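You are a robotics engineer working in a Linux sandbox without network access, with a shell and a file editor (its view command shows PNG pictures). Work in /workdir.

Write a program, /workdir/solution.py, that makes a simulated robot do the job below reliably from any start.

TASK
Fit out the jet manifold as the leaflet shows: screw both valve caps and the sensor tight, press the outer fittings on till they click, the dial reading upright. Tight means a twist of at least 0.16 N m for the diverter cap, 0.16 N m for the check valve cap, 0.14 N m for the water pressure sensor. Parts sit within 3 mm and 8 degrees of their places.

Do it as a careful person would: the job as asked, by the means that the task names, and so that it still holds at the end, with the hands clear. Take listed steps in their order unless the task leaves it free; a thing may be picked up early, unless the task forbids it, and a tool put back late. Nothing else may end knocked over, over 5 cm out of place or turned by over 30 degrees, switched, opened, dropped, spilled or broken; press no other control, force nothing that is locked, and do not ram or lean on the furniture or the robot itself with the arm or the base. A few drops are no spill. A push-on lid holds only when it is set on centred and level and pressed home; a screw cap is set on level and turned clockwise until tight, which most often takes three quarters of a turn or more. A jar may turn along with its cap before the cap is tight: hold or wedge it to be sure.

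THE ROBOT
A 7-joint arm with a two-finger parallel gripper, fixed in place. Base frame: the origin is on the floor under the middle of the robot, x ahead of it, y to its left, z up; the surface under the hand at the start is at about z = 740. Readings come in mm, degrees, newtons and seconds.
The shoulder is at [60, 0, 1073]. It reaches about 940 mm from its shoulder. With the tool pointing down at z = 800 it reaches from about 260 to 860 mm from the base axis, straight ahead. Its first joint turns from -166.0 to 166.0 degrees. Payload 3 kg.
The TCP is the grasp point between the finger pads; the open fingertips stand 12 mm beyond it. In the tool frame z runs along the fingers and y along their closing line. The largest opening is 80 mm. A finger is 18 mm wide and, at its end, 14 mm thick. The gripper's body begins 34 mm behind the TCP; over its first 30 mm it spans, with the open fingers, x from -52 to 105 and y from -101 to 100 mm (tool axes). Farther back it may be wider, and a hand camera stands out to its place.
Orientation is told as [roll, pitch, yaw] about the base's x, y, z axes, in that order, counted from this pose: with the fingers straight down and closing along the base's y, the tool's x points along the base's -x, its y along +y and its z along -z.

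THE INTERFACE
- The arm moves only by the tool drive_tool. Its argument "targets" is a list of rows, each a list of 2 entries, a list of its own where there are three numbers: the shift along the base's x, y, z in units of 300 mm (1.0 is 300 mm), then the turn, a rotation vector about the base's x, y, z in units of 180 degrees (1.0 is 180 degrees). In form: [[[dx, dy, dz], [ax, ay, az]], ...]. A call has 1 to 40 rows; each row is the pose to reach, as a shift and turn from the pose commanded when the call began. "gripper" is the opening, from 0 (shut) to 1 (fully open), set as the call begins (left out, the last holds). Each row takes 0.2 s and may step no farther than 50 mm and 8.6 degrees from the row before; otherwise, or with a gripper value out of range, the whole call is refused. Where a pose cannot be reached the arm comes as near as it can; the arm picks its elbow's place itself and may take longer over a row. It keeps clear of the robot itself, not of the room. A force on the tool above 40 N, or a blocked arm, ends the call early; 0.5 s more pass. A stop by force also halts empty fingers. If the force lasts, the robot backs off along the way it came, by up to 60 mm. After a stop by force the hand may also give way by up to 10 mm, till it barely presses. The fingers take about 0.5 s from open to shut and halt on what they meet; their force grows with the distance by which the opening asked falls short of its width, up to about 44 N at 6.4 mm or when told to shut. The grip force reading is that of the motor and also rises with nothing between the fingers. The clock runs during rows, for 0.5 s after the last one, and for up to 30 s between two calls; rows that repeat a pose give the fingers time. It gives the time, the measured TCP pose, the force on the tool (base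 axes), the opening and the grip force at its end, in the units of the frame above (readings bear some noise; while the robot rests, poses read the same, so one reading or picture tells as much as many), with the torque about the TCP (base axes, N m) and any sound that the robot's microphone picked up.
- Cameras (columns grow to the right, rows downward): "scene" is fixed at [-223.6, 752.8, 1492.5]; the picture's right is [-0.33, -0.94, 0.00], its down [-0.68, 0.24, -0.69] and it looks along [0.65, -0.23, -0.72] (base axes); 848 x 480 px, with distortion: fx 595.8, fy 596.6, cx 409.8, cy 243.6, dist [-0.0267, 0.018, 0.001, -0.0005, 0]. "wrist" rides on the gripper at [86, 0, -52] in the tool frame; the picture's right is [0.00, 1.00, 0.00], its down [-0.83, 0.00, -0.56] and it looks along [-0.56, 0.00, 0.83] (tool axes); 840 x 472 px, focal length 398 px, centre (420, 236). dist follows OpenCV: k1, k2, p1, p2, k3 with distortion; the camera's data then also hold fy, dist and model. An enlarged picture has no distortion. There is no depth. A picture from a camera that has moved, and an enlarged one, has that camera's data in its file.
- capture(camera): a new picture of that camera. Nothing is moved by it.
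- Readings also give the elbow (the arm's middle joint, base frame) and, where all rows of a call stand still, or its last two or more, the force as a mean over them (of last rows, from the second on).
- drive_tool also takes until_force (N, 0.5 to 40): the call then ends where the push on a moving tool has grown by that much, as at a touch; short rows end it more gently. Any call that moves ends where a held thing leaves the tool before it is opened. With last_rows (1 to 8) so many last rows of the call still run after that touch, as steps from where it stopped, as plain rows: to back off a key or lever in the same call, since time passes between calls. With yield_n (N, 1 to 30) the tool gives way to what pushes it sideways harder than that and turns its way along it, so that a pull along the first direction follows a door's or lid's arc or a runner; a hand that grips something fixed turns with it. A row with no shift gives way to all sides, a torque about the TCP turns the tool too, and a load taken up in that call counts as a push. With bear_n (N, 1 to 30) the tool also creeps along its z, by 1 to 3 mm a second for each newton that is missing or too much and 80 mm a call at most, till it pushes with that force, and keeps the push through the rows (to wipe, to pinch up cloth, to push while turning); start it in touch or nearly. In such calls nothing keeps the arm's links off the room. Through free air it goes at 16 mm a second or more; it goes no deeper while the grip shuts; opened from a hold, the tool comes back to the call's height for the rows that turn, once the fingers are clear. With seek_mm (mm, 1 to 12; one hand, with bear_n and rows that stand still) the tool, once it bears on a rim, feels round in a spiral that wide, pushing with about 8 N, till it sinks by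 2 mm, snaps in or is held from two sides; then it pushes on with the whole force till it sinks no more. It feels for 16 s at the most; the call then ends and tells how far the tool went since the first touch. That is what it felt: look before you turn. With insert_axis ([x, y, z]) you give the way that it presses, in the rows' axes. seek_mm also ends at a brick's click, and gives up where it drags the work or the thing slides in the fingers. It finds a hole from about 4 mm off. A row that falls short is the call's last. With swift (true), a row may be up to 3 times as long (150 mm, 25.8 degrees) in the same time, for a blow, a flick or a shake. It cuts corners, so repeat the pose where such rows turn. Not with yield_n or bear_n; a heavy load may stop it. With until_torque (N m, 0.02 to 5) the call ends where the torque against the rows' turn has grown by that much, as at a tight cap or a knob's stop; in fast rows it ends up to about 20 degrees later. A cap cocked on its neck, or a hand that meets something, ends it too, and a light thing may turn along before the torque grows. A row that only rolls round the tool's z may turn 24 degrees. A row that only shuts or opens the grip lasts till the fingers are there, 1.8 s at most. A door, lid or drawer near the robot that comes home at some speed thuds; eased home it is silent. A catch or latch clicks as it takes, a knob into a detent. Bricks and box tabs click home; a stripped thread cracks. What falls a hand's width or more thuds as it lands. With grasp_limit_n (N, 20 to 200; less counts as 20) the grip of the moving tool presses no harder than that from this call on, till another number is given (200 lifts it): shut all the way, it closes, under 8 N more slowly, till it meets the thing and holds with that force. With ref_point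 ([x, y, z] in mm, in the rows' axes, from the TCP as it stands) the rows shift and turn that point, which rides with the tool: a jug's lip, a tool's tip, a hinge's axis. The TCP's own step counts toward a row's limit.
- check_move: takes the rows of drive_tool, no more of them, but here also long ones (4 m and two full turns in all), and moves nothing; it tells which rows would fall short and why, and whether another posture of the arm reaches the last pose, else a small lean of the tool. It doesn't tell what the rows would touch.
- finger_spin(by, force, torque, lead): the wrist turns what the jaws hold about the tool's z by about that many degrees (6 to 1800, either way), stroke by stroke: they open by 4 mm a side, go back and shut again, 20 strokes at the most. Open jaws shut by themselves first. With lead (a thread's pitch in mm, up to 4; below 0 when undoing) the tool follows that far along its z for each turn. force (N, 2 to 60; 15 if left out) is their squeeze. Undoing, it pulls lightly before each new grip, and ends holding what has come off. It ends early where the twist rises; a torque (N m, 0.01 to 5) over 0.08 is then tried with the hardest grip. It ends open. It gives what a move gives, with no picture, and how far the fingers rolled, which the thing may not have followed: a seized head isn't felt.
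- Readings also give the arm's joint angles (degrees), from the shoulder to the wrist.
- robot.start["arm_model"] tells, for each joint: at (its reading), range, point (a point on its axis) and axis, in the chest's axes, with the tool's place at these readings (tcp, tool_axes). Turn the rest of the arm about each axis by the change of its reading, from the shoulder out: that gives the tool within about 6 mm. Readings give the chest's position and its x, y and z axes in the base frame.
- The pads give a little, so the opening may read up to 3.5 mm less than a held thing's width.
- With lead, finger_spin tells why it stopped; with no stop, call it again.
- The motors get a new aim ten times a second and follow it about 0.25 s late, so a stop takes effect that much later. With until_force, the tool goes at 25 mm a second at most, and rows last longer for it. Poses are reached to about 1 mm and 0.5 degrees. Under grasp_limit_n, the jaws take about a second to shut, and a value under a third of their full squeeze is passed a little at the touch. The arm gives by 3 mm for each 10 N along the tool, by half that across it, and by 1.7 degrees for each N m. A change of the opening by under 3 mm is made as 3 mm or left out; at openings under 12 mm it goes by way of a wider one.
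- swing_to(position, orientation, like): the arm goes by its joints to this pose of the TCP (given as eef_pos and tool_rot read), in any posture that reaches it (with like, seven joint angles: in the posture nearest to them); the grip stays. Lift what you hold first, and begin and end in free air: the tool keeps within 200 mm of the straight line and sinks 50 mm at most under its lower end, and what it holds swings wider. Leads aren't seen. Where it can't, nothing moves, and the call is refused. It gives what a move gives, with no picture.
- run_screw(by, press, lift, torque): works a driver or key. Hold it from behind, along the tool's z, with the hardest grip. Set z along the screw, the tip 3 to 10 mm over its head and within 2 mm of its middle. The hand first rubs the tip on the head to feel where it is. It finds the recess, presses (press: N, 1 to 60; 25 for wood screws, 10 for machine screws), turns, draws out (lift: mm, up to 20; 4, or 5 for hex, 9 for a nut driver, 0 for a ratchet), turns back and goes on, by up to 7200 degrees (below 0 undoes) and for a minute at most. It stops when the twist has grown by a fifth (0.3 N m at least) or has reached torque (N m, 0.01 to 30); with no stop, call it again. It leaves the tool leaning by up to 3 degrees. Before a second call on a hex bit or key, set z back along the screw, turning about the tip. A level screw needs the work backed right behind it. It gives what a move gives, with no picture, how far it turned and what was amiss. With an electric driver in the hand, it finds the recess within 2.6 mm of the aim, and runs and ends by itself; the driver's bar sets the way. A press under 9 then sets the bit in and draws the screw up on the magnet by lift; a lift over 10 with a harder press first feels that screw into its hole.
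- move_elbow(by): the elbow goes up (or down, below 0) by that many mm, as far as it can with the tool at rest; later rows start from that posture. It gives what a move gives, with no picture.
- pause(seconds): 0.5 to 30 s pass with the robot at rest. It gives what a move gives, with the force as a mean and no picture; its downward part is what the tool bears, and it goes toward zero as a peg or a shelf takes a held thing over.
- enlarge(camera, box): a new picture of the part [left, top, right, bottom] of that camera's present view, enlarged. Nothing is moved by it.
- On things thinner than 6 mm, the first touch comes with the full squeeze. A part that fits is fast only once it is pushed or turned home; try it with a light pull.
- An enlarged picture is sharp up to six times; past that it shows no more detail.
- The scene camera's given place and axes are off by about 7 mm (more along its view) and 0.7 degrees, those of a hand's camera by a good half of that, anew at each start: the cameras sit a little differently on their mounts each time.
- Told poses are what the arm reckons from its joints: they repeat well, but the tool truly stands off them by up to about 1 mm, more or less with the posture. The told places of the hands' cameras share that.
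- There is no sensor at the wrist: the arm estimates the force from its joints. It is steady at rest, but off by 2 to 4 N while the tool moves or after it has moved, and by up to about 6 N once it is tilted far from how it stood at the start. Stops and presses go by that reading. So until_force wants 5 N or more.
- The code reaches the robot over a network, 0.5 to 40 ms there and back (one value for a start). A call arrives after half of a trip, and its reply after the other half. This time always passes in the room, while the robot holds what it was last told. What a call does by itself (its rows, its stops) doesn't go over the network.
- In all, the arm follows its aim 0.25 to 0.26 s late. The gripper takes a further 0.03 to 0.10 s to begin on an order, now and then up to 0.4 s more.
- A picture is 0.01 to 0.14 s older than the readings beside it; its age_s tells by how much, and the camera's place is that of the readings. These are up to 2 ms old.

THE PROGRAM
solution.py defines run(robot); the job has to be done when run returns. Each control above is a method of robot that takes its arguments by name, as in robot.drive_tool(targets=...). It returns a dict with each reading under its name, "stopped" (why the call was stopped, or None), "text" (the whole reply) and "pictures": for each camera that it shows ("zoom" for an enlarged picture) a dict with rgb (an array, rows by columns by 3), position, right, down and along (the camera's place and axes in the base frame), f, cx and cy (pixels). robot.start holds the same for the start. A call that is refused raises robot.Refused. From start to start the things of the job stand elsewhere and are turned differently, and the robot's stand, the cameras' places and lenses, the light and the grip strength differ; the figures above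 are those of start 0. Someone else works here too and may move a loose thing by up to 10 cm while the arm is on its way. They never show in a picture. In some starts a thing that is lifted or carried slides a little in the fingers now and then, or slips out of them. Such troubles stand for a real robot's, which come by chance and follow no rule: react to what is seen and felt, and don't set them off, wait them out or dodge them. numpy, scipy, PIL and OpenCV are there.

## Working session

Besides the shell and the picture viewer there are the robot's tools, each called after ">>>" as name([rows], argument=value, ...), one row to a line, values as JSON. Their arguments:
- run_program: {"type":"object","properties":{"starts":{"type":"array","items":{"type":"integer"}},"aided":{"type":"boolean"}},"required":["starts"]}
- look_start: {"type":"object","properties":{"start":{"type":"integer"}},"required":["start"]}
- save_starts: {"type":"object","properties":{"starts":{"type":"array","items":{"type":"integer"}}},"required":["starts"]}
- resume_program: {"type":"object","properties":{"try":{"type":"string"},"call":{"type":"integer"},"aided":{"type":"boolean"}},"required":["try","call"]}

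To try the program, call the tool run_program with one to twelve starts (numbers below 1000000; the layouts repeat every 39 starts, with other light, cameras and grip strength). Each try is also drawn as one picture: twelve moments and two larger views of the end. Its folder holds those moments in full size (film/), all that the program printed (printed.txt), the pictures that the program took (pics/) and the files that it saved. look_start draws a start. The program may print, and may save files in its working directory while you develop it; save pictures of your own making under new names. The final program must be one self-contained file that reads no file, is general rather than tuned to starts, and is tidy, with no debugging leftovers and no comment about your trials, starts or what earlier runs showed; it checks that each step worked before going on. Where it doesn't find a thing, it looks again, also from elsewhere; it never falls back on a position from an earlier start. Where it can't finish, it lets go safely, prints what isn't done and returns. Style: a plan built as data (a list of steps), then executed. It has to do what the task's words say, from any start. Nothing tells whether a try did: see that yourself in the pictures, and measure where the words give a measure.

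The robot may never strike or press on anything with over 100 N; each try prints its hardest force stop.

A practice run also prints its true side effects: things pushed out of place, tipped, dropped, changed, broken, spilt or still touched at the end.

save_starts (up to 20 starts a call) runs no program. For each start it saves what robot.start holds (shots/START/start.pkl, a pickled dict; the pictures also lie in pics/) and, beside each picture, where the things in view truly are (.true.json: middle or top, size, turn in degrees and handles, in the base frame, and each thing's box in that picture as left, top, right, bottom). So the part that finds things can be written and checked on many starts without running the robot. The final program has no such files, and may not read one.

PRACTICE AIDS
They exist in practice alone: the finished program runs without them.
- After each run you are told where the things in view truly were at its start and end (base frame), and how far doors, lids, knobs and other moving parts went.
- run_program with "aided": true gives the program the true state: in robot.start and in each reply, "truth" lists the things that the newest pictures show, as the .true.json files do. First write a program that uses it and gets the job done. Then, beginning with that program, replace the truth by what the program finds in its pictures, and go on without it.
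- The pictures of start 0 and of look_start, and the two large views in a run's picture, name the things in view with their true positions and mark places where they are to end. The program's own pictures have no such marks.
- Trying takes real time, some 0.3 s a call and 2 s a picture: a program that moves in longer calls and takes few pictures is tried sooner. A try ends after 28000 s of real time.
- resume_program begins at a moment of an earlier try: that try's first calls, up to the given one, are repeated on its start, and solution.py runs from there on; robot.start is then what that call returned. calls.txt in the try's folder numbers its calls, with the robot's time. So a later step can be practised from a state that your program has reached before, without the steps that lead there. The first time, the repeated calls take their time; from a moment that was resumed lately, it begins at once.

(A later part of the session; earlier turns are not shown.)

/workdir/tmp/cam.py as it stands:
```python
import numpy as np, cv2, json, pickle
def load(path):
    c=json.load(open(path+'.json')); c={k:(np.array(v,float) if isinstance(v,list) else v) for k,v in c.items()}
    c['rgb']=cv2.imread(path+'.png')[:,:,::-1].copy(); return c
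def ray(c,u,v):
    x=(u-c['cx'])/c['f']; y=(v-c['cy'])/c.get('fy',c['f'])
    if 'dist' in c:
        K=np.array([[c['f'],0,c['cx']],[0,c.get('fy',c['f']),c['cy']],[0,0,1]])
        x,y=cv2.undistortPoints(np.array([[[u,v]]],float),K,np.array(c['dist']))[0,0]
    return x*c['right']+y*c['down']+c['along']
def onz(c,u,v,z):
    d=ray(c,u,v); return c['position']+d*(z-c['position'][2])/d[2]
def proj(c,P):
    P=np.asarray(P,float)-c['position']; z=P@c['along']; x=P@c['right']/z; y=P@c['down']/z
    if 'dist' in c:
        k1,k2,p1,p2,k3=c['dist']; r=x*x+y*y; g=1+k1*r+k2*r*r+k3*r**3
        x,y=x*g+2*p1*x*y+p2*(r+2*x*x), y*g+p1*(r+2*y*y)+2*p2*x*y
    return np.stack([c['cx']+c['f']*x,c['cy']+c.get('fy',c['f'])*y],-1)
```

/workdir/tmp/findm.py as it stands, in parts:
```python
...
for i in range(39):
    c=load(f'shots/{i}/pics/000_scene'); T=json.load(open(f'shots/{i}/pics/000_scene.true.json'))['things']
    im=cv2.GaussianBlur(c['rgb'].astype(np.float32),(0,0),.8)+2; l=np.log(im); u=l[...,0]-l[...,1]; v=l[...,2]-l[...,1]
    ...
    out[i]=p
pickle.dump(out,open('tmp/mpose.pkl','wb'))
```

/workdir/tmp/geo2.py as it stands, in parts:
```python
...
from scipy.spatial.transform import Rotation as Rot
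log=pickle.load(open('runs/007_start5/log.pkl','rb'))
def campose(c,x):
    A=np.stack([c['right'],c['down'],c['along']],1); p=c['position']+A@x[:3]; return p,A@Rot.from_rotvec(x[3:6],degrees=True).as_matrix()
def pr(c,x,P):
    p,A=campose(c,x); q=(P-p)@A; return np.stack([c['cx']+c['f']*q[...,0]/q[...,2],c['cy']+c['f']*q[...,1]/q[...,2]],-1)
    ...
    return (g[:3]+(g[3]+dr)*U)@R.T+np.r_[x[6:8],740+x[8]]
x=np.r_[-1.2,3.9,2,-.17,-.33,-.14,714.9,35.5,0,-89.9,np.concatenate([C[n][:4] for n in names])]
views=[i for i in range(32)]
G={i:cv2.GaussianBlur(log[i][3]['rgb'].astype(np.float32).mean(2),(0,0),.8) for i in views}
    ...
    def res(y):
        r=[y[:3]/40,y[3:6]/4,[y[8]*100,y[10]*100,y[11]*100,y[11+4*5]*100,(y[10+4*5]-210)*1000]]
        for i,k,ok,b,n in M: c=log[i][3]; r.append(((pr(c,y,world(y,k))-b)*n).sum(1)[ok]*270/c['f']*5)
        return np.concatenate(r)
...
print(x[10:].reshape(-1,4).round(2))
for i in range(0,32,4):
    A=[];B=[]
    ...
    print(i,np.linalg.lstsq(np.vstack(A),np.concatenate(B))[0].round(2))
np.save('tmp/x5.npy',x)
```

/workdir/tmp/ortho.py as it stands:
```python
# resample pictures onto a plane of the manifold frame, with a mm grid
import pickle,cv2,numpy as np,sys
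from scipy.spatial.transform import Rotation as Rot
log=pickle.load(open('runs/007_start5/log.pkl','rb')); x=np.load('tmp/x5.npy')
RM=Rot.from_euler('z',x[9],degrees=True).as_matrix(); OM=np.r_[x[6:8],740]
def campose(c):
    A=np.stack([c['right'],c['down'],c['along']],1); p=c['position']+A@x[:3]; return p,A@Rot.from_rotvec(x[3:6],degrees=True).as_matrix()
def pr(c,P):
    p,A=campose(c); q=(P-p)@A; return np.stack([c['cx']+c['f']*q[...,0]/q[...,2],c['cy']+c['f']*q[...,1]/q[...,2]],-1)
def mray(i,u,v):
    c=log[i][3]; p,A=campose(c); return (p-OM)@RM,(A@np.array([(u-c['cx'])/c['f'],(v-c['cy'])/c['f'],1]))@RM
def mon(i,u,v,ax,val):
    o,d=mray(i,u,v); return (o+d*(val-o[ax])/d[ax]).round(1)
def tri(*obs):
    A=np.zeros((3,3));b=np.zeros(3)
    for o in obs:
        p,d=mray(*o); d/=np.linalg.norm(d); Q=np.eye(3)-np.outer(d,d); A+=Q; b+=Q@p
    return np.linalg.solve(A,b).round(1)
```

View /workdir/tmp/a.png

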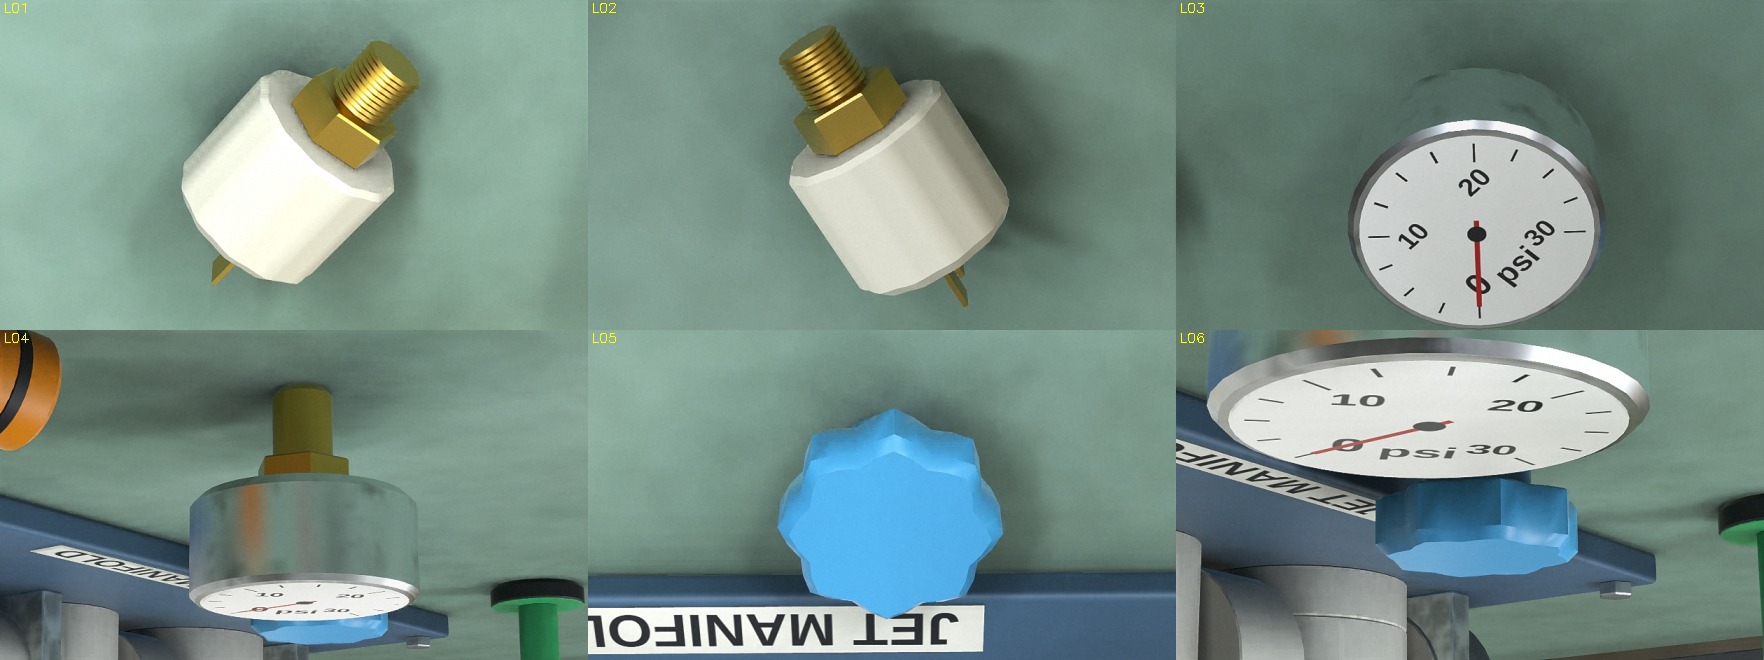

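View /workdir/tmp/b.png

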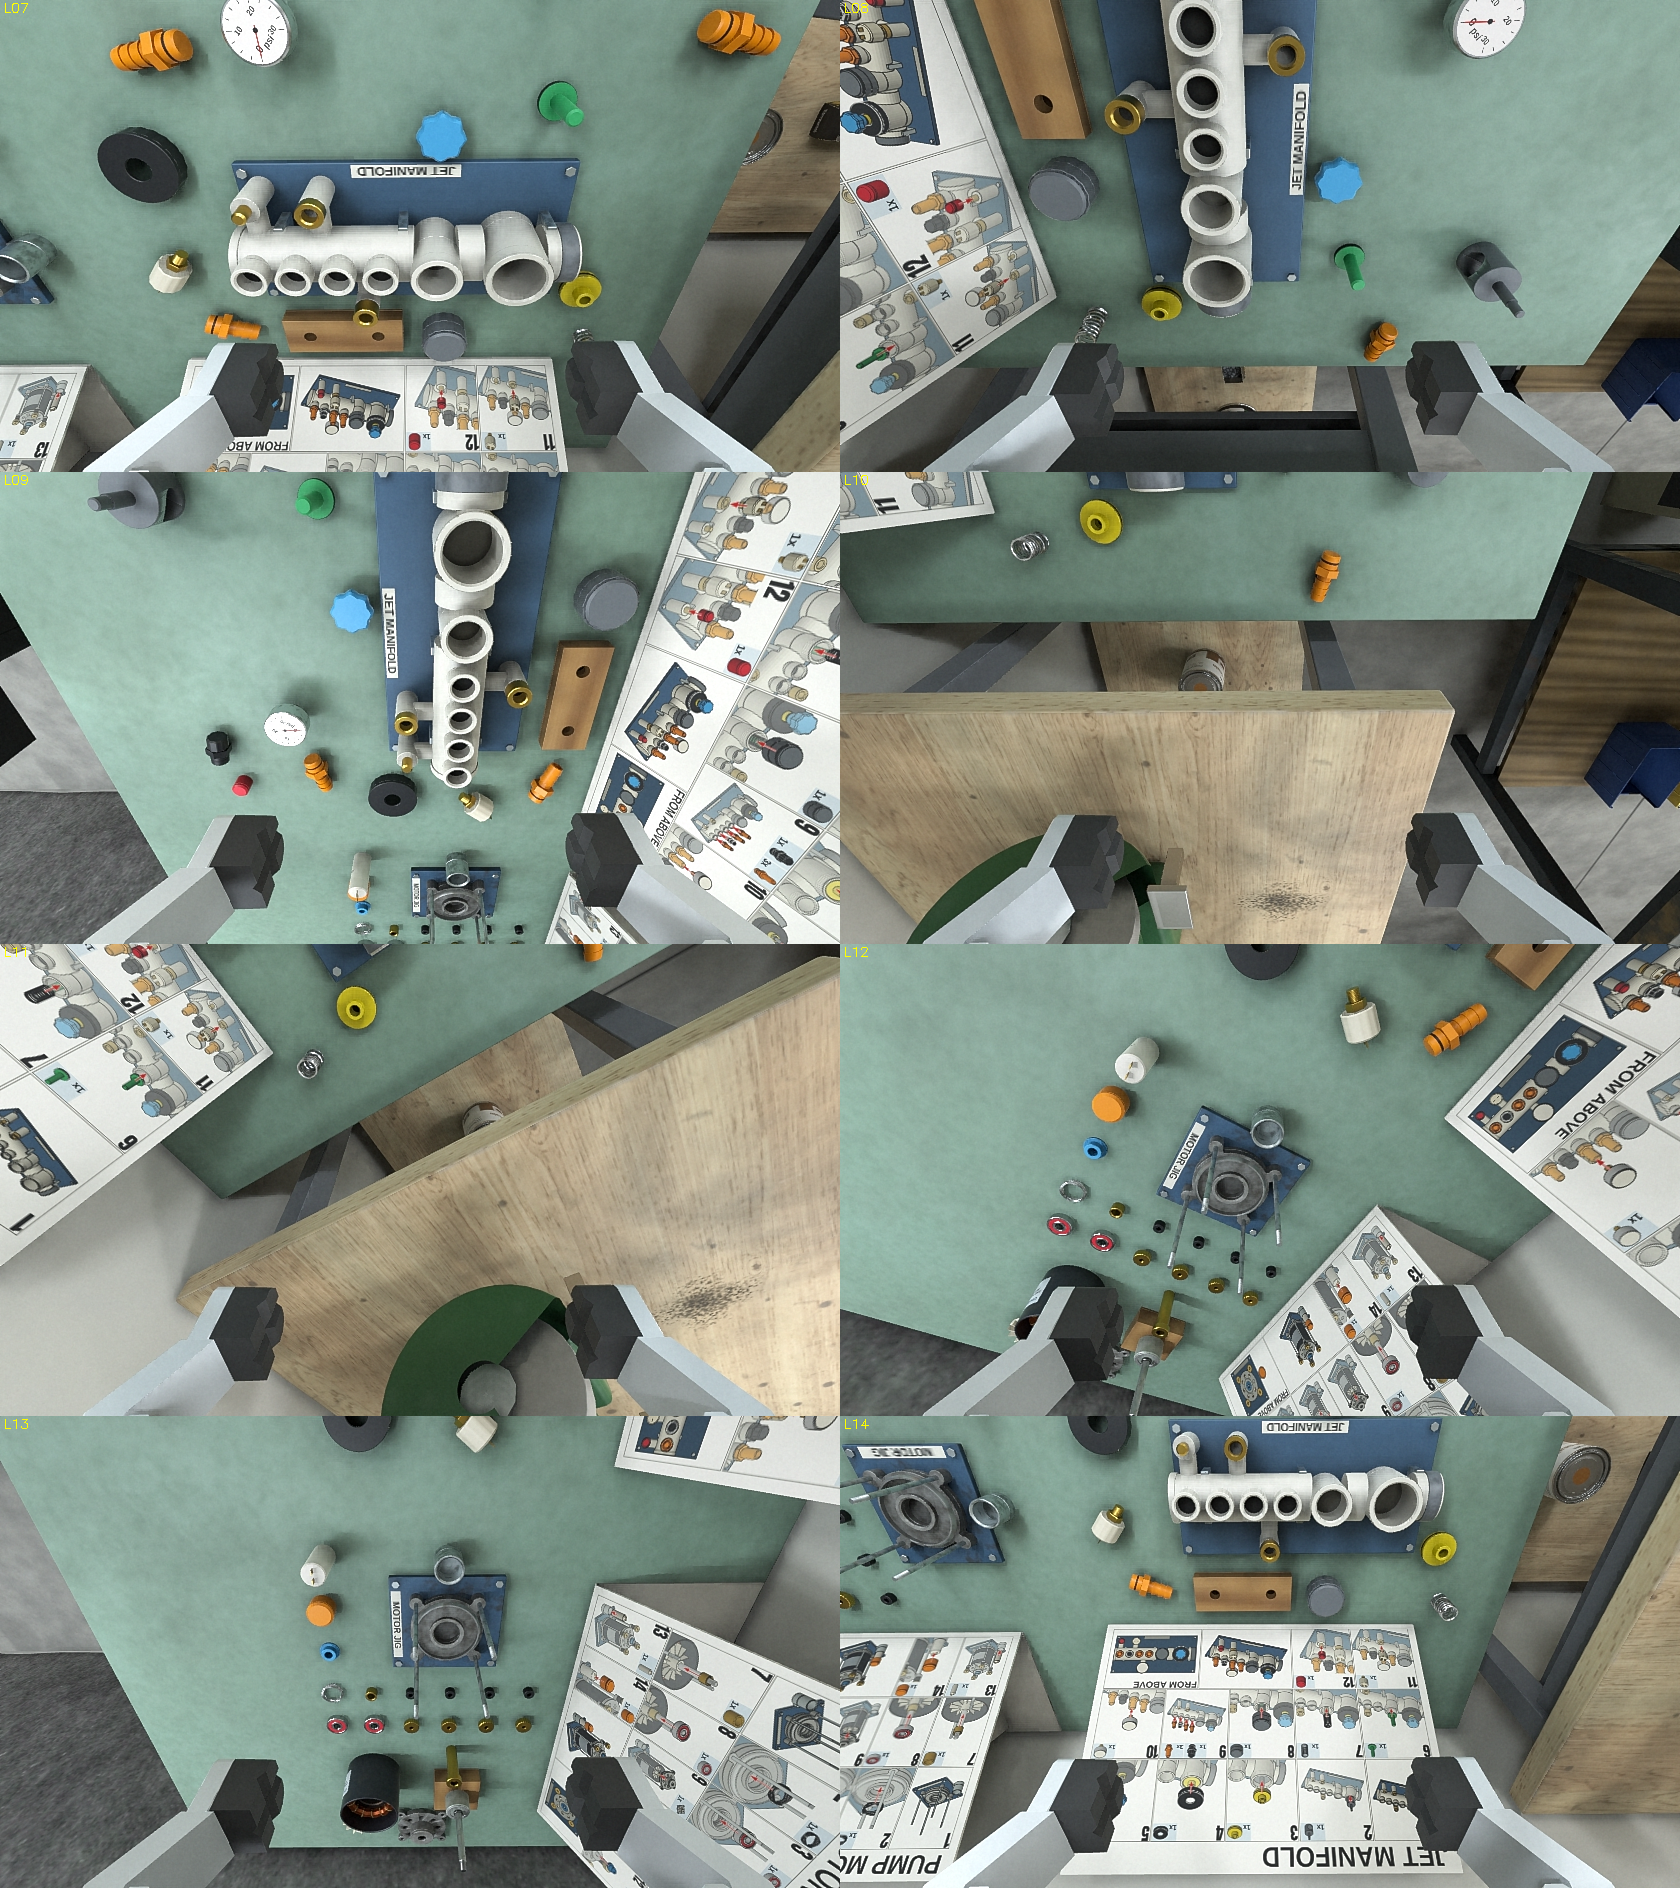

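```bash
cd /workdir; python3 - <<'E'
import re
s=open('tmp/geo2.py').read()
s=s.replace('runs/007_start5','runs/008_start14').replace('views=[i for i in range(32)]','views=[0,7,8,9,14]').replace('tmp/x5.npy','tmp/x14.npy')
s=s.replace("x=np.r_[-1.2,3.9,2,-.17,-.33,-.14,714.9,35.5,0,-89.9,","""
X0=np.r_[np.zeros(6),715,135,0,-90]
obs=[(7,0,519,275),(7,1,436,276),(7,5,249,278),(8,0,377,280),(8,1,371,209),(8,4,358,23),(9,0,473,76),(9,1,468,164),(9,5,456,304),(14,0,557,88),(14,5,346,91)]
PX=[0,64,108,142,176,210]
def r0(y): return np.concatenate([y[:3]/4,y[3:6]/.4,[y[8]*10]]+[pr(log[i][3],y,Rot.from_euler('z',y[9],degrees=True).apply([PX[k],0,71])+[y[6],y[7],740])-(u,v) for i,k,u,v in obs])
X0=least_squares(r0,X0).x; print(X0.round(2))
x=np.r_[X0,""").replace("(y[10+4*5]-210)*1000]","(y[10+4*5]-210)*1000],(y[12::4]-70.8)*100").replace("for i in range(0,32,4):","for i in []:")
open('tmp/geo3.py','w').write(s)
E
python3 tmp/geo3.py; cat > tmp/t.py <<'E'
exec(open('tmp/ortho.py').read().replace('runs/007_start5','runs/008_start14').replace('x5','x14'))
print('bench corner top',tri((10,614,239),(11,840,18)),tri((11,178,362),(14,677,397)), 'bottom',tri((10,601,219),(11,822,12)))
for z in (140,150,160,170): print(z,mon(10,614,239,2,z),mon(10,100,241,2,z),mon(11,178,362,2,z),mon(14,677,397,2,z),mon(14,830,110,2,z))
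print('table',mon(10,696,146,2,0),mon(10,32,151,2,0),mon(11,222,254,2,0),mon(13,210,428,2,0),mon(13,10,30,2,0))
print('leaf low',tri((10,153,41),(11,272,109),(14,578,209),(8,216,297)),tri((12,604,174),(13,613,51),(14,268,209)),'top',mon(14,622,459,0,-113),mon(14,208,457,0,313))
print('leaf2',tri((12,538,261),(13,597,167),(14,181,217)),tri((12,378,428),(13,537,392)))
print('jig',[mon(13,*p,2,8) for p in ((389,160),(506,161),(500,252),(394,251))],'cup',tri((12,428,186),(13,449,150),(14,148,99)),'studs',tri((12,364,262),(13,414,243)),tri((12,439,298),(13,490,243)),tri((12,331,322),(13,418,300)))
print('capac',tri((12,291,122),(13,315,157)),'boot',tri((12,270,162),(13,320,198)),'stator',tri((12,225,375),(13,368,395)))
print('grinder',tri((10,310,415),(11,600,400)))
exec(open('tmp/rect.py').read())
r1=H([up(4,[543,-39],48,25),up(6,[618,76],32,23),ly(1,[748,-174,755],141-90,90,50,18),ly(2,[748,-174,755],141-90,90,50,18),ly(2,[748,-174,755],141-180,90,50,18), cv2.resize(cv2.imread('tmp/leaf.png')[1330:1500,1750:2480],None,fx=1,fy=1)[:,:0]])
cv2.imwrite('tmp/a.png',V([r1,cv2.resize(cv2.imread('tmp/leaf.png')[1310:1490,1750:2480],None,fx=2.4,fy=2.4,interpolation=cv2.INTER_CUBIC)]))
E
cat > tmp/rect.py <<'E'
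def rect(i,base,ax,h0,h1,w,sc=9):
    c=log[i][3]; p,A=campose(c); base=np.array(base,float); ax=np.array(ax,float)
    side=np.cross(ax,p-base); side/=np.linalg.norm(side)
    hh,ww=np.mgrid[h1:h0:-1/sc,-w:w:1/sc]
    q=pr(c,base+hh[...,None]*ax+ww[...,None]*side).astype(np.float32)-.5
    im=cv2.remap(c['rgb'][:,:,::-1],q[...,0],q[...,1],cv2.INTER_CUBIC)
    o=im.copy()
    for h in range(int(np.ceil(h0/5))*5,h1,5): cv2.line(o,(0,int((h1-h)*sc)),(9999,int((h1-h)*sc)),(255,0,0),1)
    for r in range(-30,31,5): cv2.line(o,(int((r+w)*sc),0),(int((r+w)*sc),9999),(255,0,0),1)
    im=cv2.addWeighted(im,.65,o,.35,0)
    for h in range(int(np.ceil(h0/10))*10,h1,10): cv2.putText(im,str(h),(0,int((h1-h)*sc)),0,.45,(0,0,255),1)
    return im
def up(i,c,h1,w,h0=-12): return rect(i,c+[740],[0,0,1],h0,h1,w)
def H(ims):
    h=max(i.shape[0] for i in ims); return np.hstack([np.pad(i,((0,h-i.shape[0]),(0,4),(0,0))) for i in ims])
def V(ims):
    w=max(i.shape[1] for i in ims); return np.vstack([np.pad(i,((0,4),(0,w-i.shape[1]),(0,0))) for i in ims])
def ly(i,c,az,tilt,L,w):
    a=np.array([np.cos(np.radians(az))*np.sin(np.radians(tilt)),np.sin(np.radians(az))*np.sin(np.radians(tilt)),np.cos(np.radians(tilt))]); return rect(i,np.array(c)-a*L/2,a,-5,L+5,w)
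E
python3 tmp/t.py
```

```text
[-3.2400e+00  6.7100e+00 -8.0000e+00  6.5000e-01  3.6000e-01 -1.9000e-01
  7.1379e+02  1.3761e+02  0.0000e+00 -8.9400e+01]
1.5 29 0.29585056232739904 [-2.9400e+00  4.5000e+00 -7.6200e+00  6.9000e-01  2.3000e-01  2.8000e-01
  7.1443e+02  1.3705e+02  1.0000e-02 -8.9800e+01]
1 29 0.13316210942237244 [-3.3000e-01  2.8500e+00 -8.7800e+00  4.1000e-01 -2.6000e-01  4.1000e-01
  7.1485e+02  1.3665e+02  0.0000e+00 -9.0030e+01]
0.7 29 0.11927350735117384 [-3.3000e-01  2.8400e+00 -8.7700e+00  4.1000e-01 -2.6000e-01  4.1000e-01
  7.1485e+02  1.3664e+02  0.0000e+00 -9.0030e+01]
0.7 29 0.119999889922574 [-3.4000e-01  2.8400e+00 -8.7700e+00  4.1000e-01 -2.6000e-01  4.1000e-01
  7.1485e+02  1.3664e+02  0.0000e+00 -9.0030e+01]
[[ 0.0000e+00  0.0000e+00  7.0810e+01  2.0950e+01]
 [ 6.4070e+01 -2.0000e-02  7.0800e+01  1.4990e+01]
 [ 1.0805e+02  5.0000e-02  7.0800e+01  9.8700e+00]
 [ 1.4208e+02  4.0000e-02  7.0800e+01  9.8700e+00]
 [ 1.7609e+02  9.0000e-02  7.0790e+01  9.8500e+00]
 [ 2.1000e+02 -0.0000e+00  7.0800e+01  9.8600e+00]]
bench corner top [-225.9 -274.1  134.8] [-239.6  425.8  129.5] bottom [-216.8 -267.3  122.1]
140 [-228.4 -275.9  140. ] [-228.   209.6  140. ] [-234.   414.1  140. ] [-226.9  407.   140. ] [-215.7    2.3  140. ]
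150 [-221.6 -270.1  150. ] [-221.1  199.7  150. ] [-228.   399.8  150. ] [-216.3  392.2  150. ] [-205.4   -0.7  150. ]
160 [-214.7 -264.2  160. ] [-214.3  189.9  160. ] [-221.9  385.5  160. ] [-205.7  377.4  160. ] [-195.1   -3.6  160. ]
170 [-207.8 -258.4  170. ] [-207.4  180.1  170. ] [-215.9  371.3  170. ] [-195.   362.7  170. ] [-184.8   -6.6  170. ]
table [-191.9 -419.2    0. ] [-193.4  369.2    0. ] [-191.1  377.    -0. ] [ 991.1 -412.8    0. ] [ 324.7 -402.6    0. ]
leaf low [-75.4 174.    8.9] [345.2 170.5   6. ] top [-113.   408.7  224.6] [313.  233.7 309.3]
leaf2 [463.8 179.9  11.3] [931.1 198.4 -32.5]
jig [array([454.6, -50.1,   8. ]), array([456.6,  79.5,   8. ]), array([581.2,  86. ,   8. ]), array([578.7, -49.9,   8. ])] cup [432.8  13.9  36.1] studs [485.5 -21.2 121.1] [476.5  45.  136.2] [555.9 -18.7 124.5]
capac [ 436.6 -122.    41.7] boot [ 492.8 -129.    22.6] stator [737.1 -84.2  96. ]
grinder [-285.8  -13.5  294.3]
```

View /workdir/tmp/a.png

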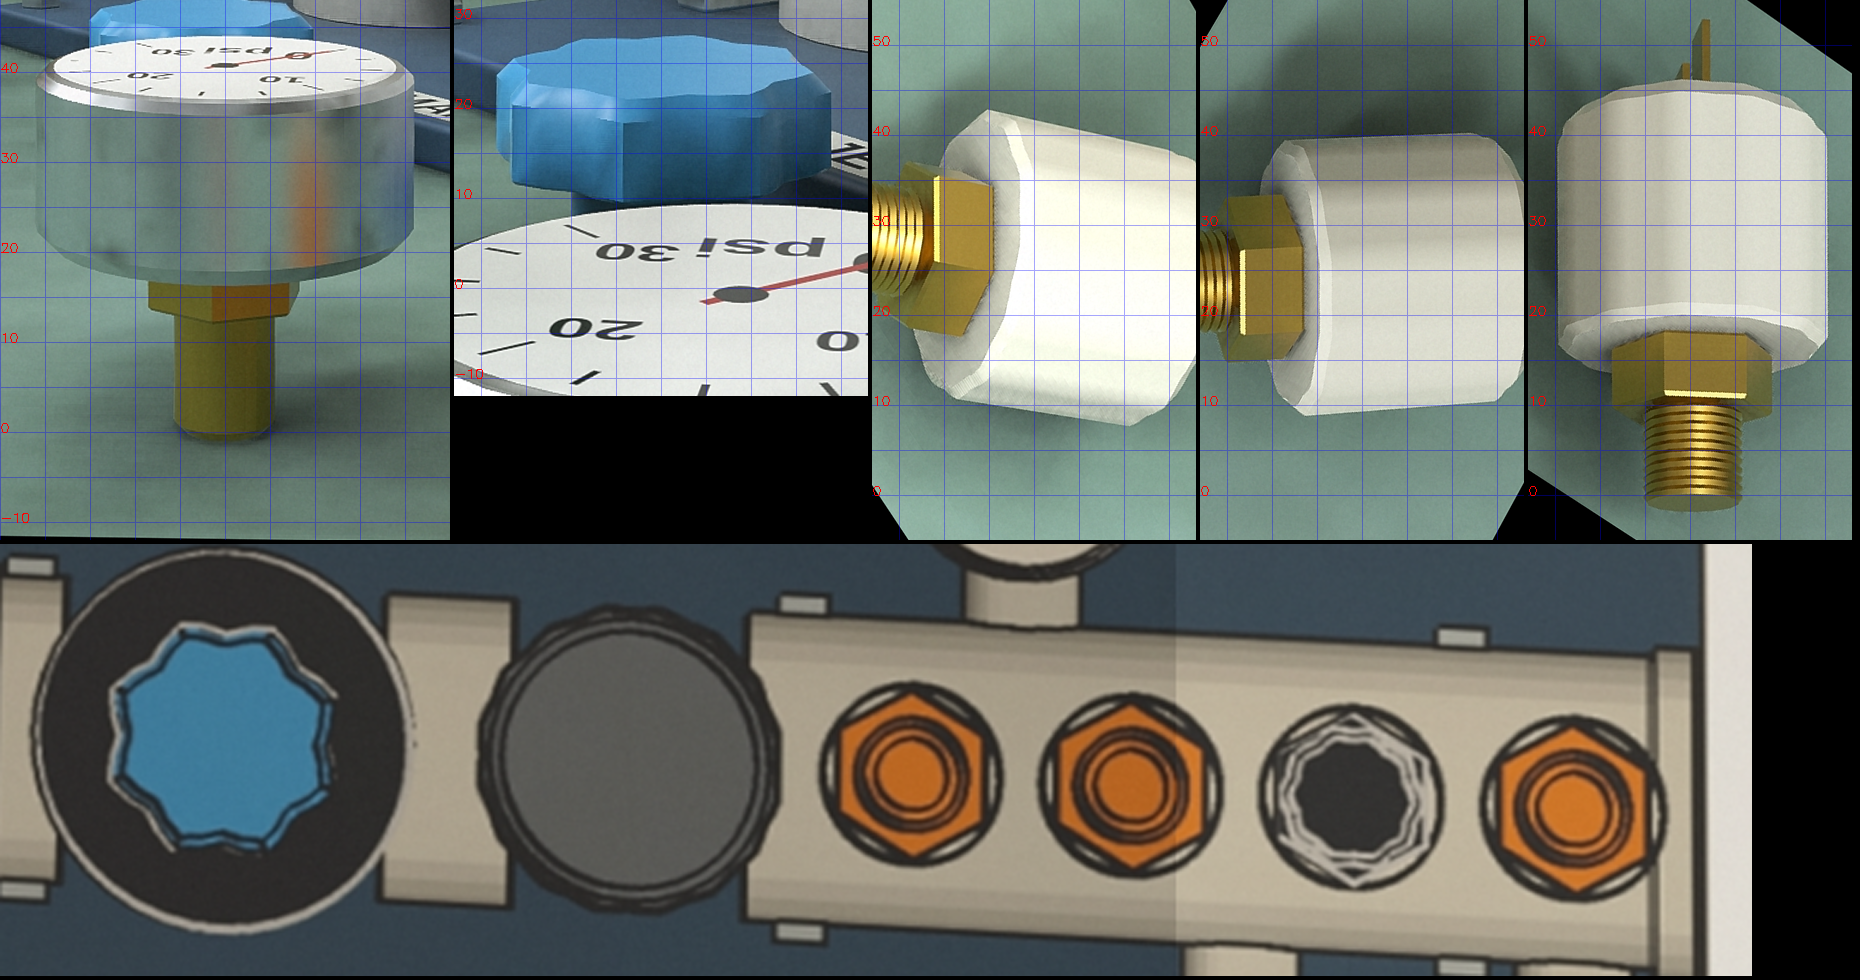

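```bash
cd /workdir
cat > tmp/t.py <<'E'
import sys; sys.path.insert(0,'tmp')
from cam import *
def Rz(a): a=np.radians(a); return np.array([[np.cos(a),-np.sin(a),0],[np.sin(a),np.cos(a),0],[0,0,1]])
mp=pickle.load(open('tmp/mpose.pkl','rb')); mp[5]=np.array([714.9,35.6,-90]); mp[14]=np.array([714.9,136.6,-90])
for i in range(39):
    p=mp[i]; R=Rz(round(p[2]/45)*45); o=np.r_[p[:2],740]
    s=[]
    for cam in ('scene','wrist'):
        for t in json.load(open(f'shots/{i}/pics/000_{cam}.true.json'))['things']:
            if any(k in t['name'] for k in ('grinder wh','leaflet','stand')): s.append((t['name'],((np.array(t['centre'])-o)@R).round(),t.get('size')))
    if s: print(i,s)
ims=[]
for i in (5,14,2,3,11,16,22,23,26,31,13,35):
    c=load(f'shots/{i}/pics/000_scene'); im=c['rgb'][:,:,::-1].copy(); p=mp[i]; R=Rz(round(p[2]/45)*45); o=np.r_[p[:2],740]
    for z,x,col in ((135,-232,(0,0,255)),(160,-238,(255,0,0))):
        q=proj(c,np.array([[x-400,-275,z],[x,-275,z],[x,410,z]])@R.T+o); cv2.polylines(im,[q.round().astype(np.int32)],False,col,1)
    q=proj(c,np.array([[-192,-415,0],[-192,375,0]])@R.T+o); cv2.polylines(im,[q.round().astype(np.int32)],False,(0,255,255),1)
    q=proj(c,np.array([[-112,188,0],[313,188,0],[313,370,266],[-112,370,266]])@R.T+o); cv2.polylines(im,[q.round().astype(np.int32)],True,(255,0,255),1)
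    cv2.putText(im,str(i),(10,30),0,1,(0,0,255),2); ims.append(cv2.resize(im,None,fx=.75,fy=.75,interpolation=cv2.INTER_AREA))
cv2.imwrite('tmp/a.png',np.vstack([np.hstack(ims[i:i+3]) for i in range(0,12,3)]))
E
python3 tmp/t.py
```

```text
20 [('gauge stand', array([151., 131.,   8.]), [124.0, 48.0, 17.0]), ('gauge stand', array([151., 131.,   8.]), [124.0, 48.0, 17.0])]
22 [('bench grinder wheels', array([-491.,   78.,  285.]), None), ('bench grinder wheels', array([-491.,   78.,  285.]), None)]
25 [('bench grinder wheels', array([-521.,   77.,  285.]), None), ('bench grinder wheels', array([-521.,   77.,  285.]), None)]
29 [('bench grinder wheels', array([-498.,   76.,  285.]), None), ('bench grinder wheels', array([-498.,   76.,  285.]), None)]
33 [('bench grinder wheels', array([-530.,   72.,  285.]), None), ('bench grinder wheels', array([-530.,   72.,  285.]), None)]
38 [('gauge stand', array([171., 135.,   8.]), [124.0, 48.0, 17.0]), ('gauge stand', array([171., 135.,   8.]), [124.0, 48.0, 17.0])]
```

View /workdir/tmp/a.png

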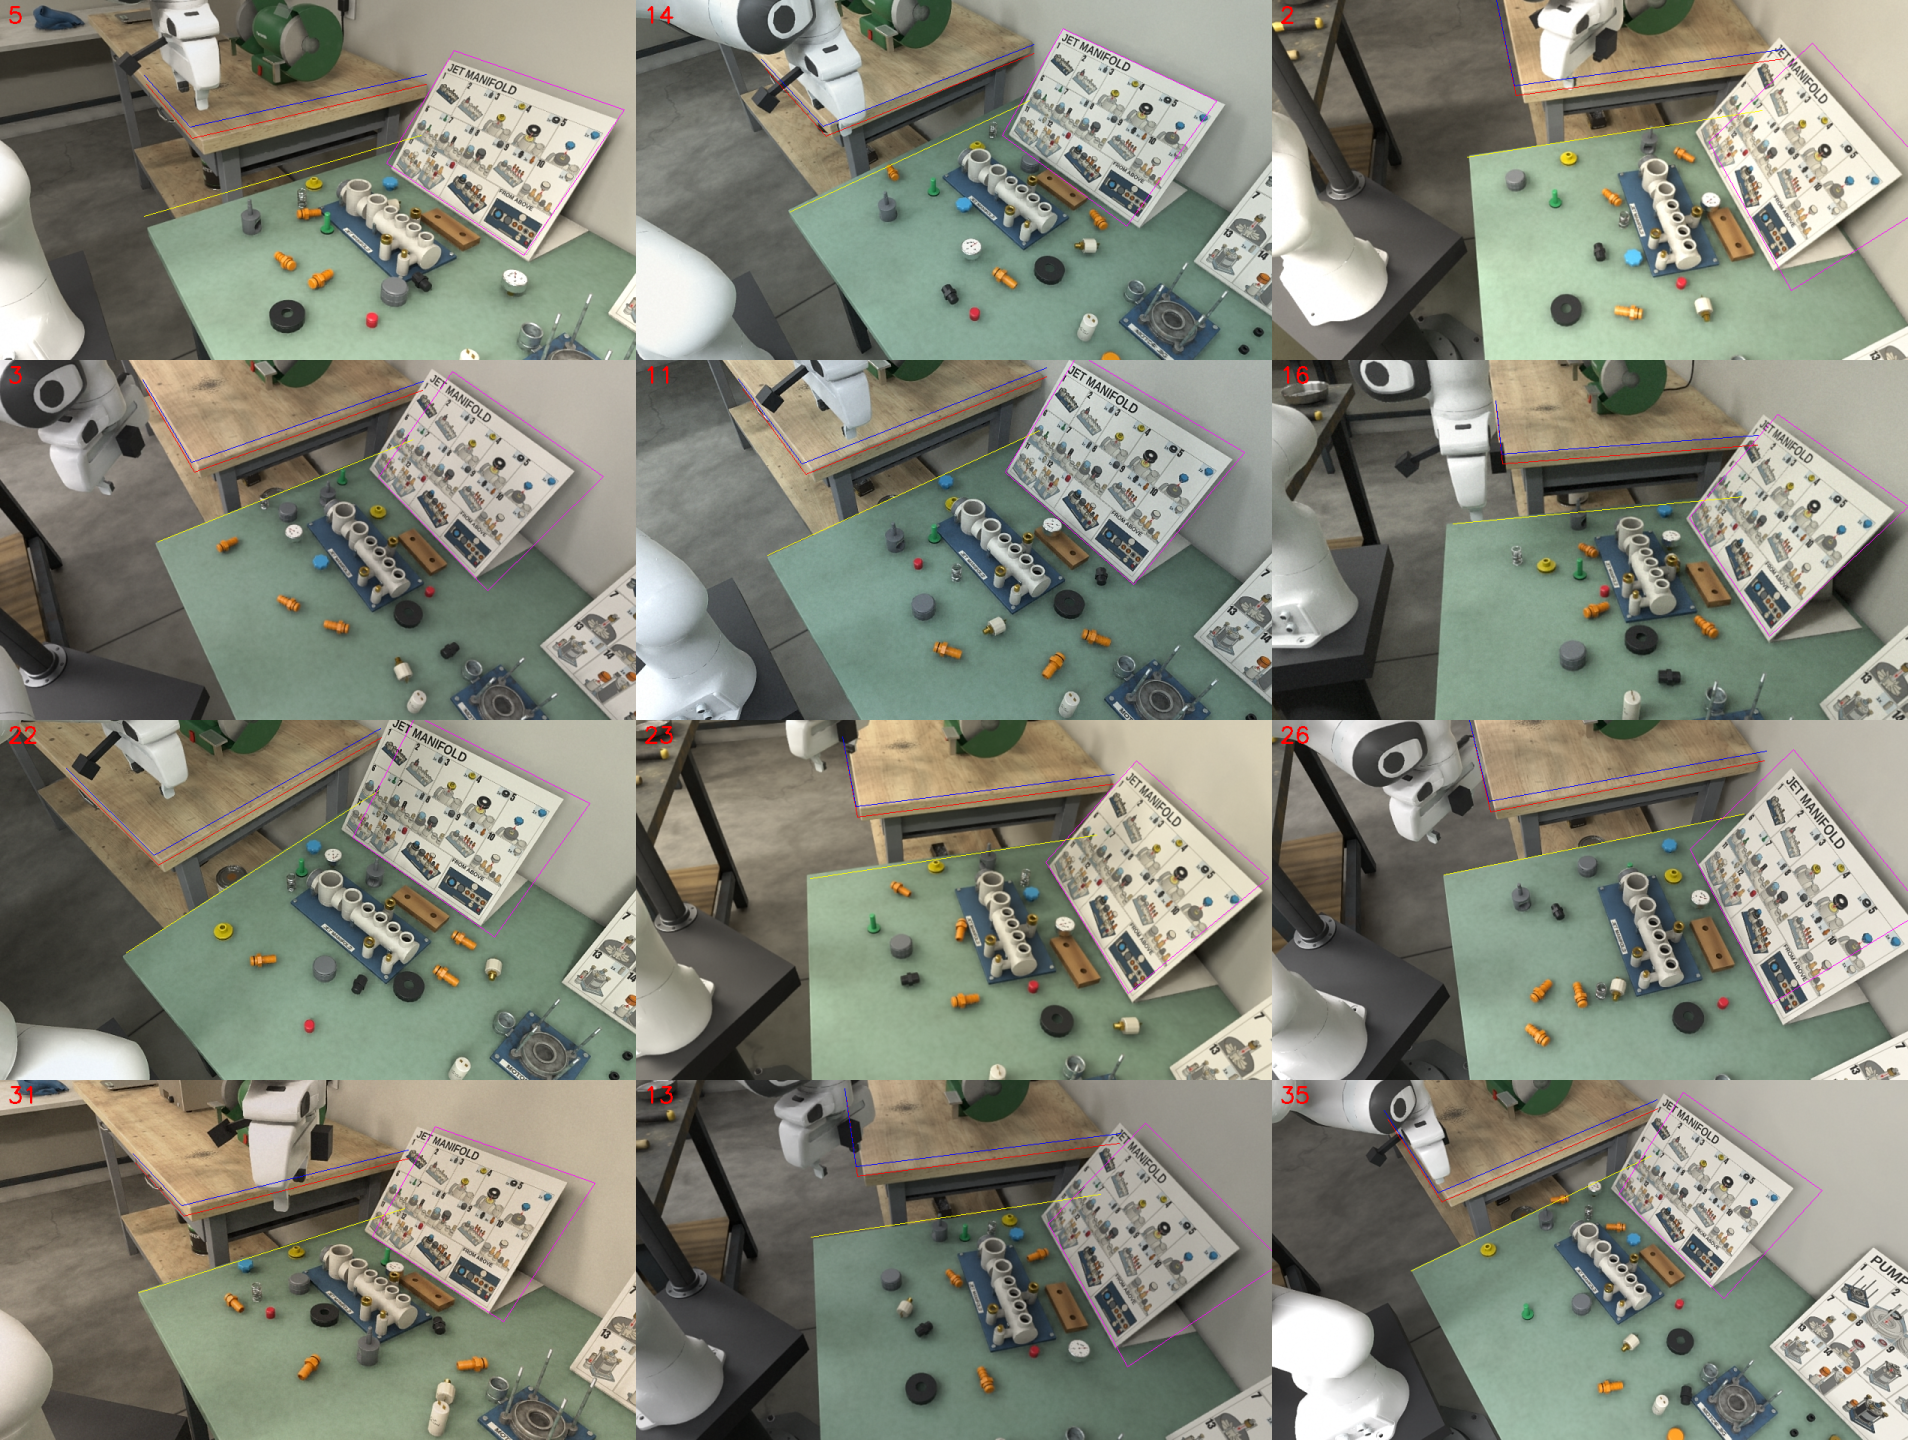

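```bash
cd /workdir; cat > tmp/t.py <<'E'
import sys; sys.path.insert(0,'tmp')
from cam import *
def Rz(a): a=np.radians(a); return np.array([[np.cos(a),-np.sin(a),0],[np.sin(a),np.cos(a),0],[0,0,1]])
mp=pickle.load(open('tmp/mpose.pkl','rb')); mp[5]=np.array([714.9,35.6,-90]); mp[14]=np.array([714.9,136.6,-90])
def tri(obs):
    A=np.zeros((3,3));b=np.zeros(3);L=[]
    for i,u,v in obs:
        c=load(f'shots/{i}/pics/000_scene'); p=mp[i]; R=Rz(round(p[2]/45)*45); o=np.r_[p[:2],740]
        d=ray(c,u,v)@R; d/=np.linalg.norm(d); p=(c['position']-o)@R; Q=np.eye(3)-np.outer(d,d); A+=Q; b+=Q@p; L.append((Q,p))
    x=np.linalg.solve(A,b); return x.round(),[np.linalg.norm(Q@(x-p)).round() for Q,p in L]
print(tri([(5,268,171),(2,335,122),(1,414,432),(3,270,151),(4,218,131),(10,373,421),(17,363,425)]))
ims=[]
for i,u,v in [(5,268,171),(2,335,122),(1,414,432),(3,270,151),(4,218,131),(10,373,421),(17,363,425)]:
    im=cv2.imread(f'shots/{i}/pics/000_scene.png'); cv2.circle(im,(u,v),2,(0,0,255)); ims.append(cv2.resize(im[v-40:v+40,u-40:u+40],None,fx=3,fy=3))
cv2.imwrite('tmp/a.png',np.hstack(ims))
E
python3 tmp/t.py; sed -n 25,28p runs/007_start5/printed.txt | cut -c1-120
```

```text
(array([-213., -260.,  159.]), [np.float64(4.0), np.float64(1.0), np.float64(5.0), np.float64(15.0), np.float64(13.0), np.float64(6.0), np.float64(4.0)])
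go [367.4  77.1 902.5] [  0.  -24.   11.9] -> [367.7, 76.6, 901.7] [-0.1, -24.5, 11.7] None [-16.0, -25.9, 55.6, 173.6, 
go [367.4  77.1 902.5] [  0.  -24.   11.9] -> [368.6, 78.1, 901.7] [0.2, -23.9, 12.1] None [-10.7, -23.2, 49.3, 173.6, 9
go [663.5 175.3 864.4] [ 0.   0.  14.8] -> [648.1, 172.5, 866.2] [0.1, -0.3, 15.1] stopped in row 7: the force on the to
go [663.5 175.3 864.4] [ 0.   0.  14.8] -> [651.9, 172.9, 865.9] [-0.3, -0.5, 14.9] stopped in row 1: the force on the t
```

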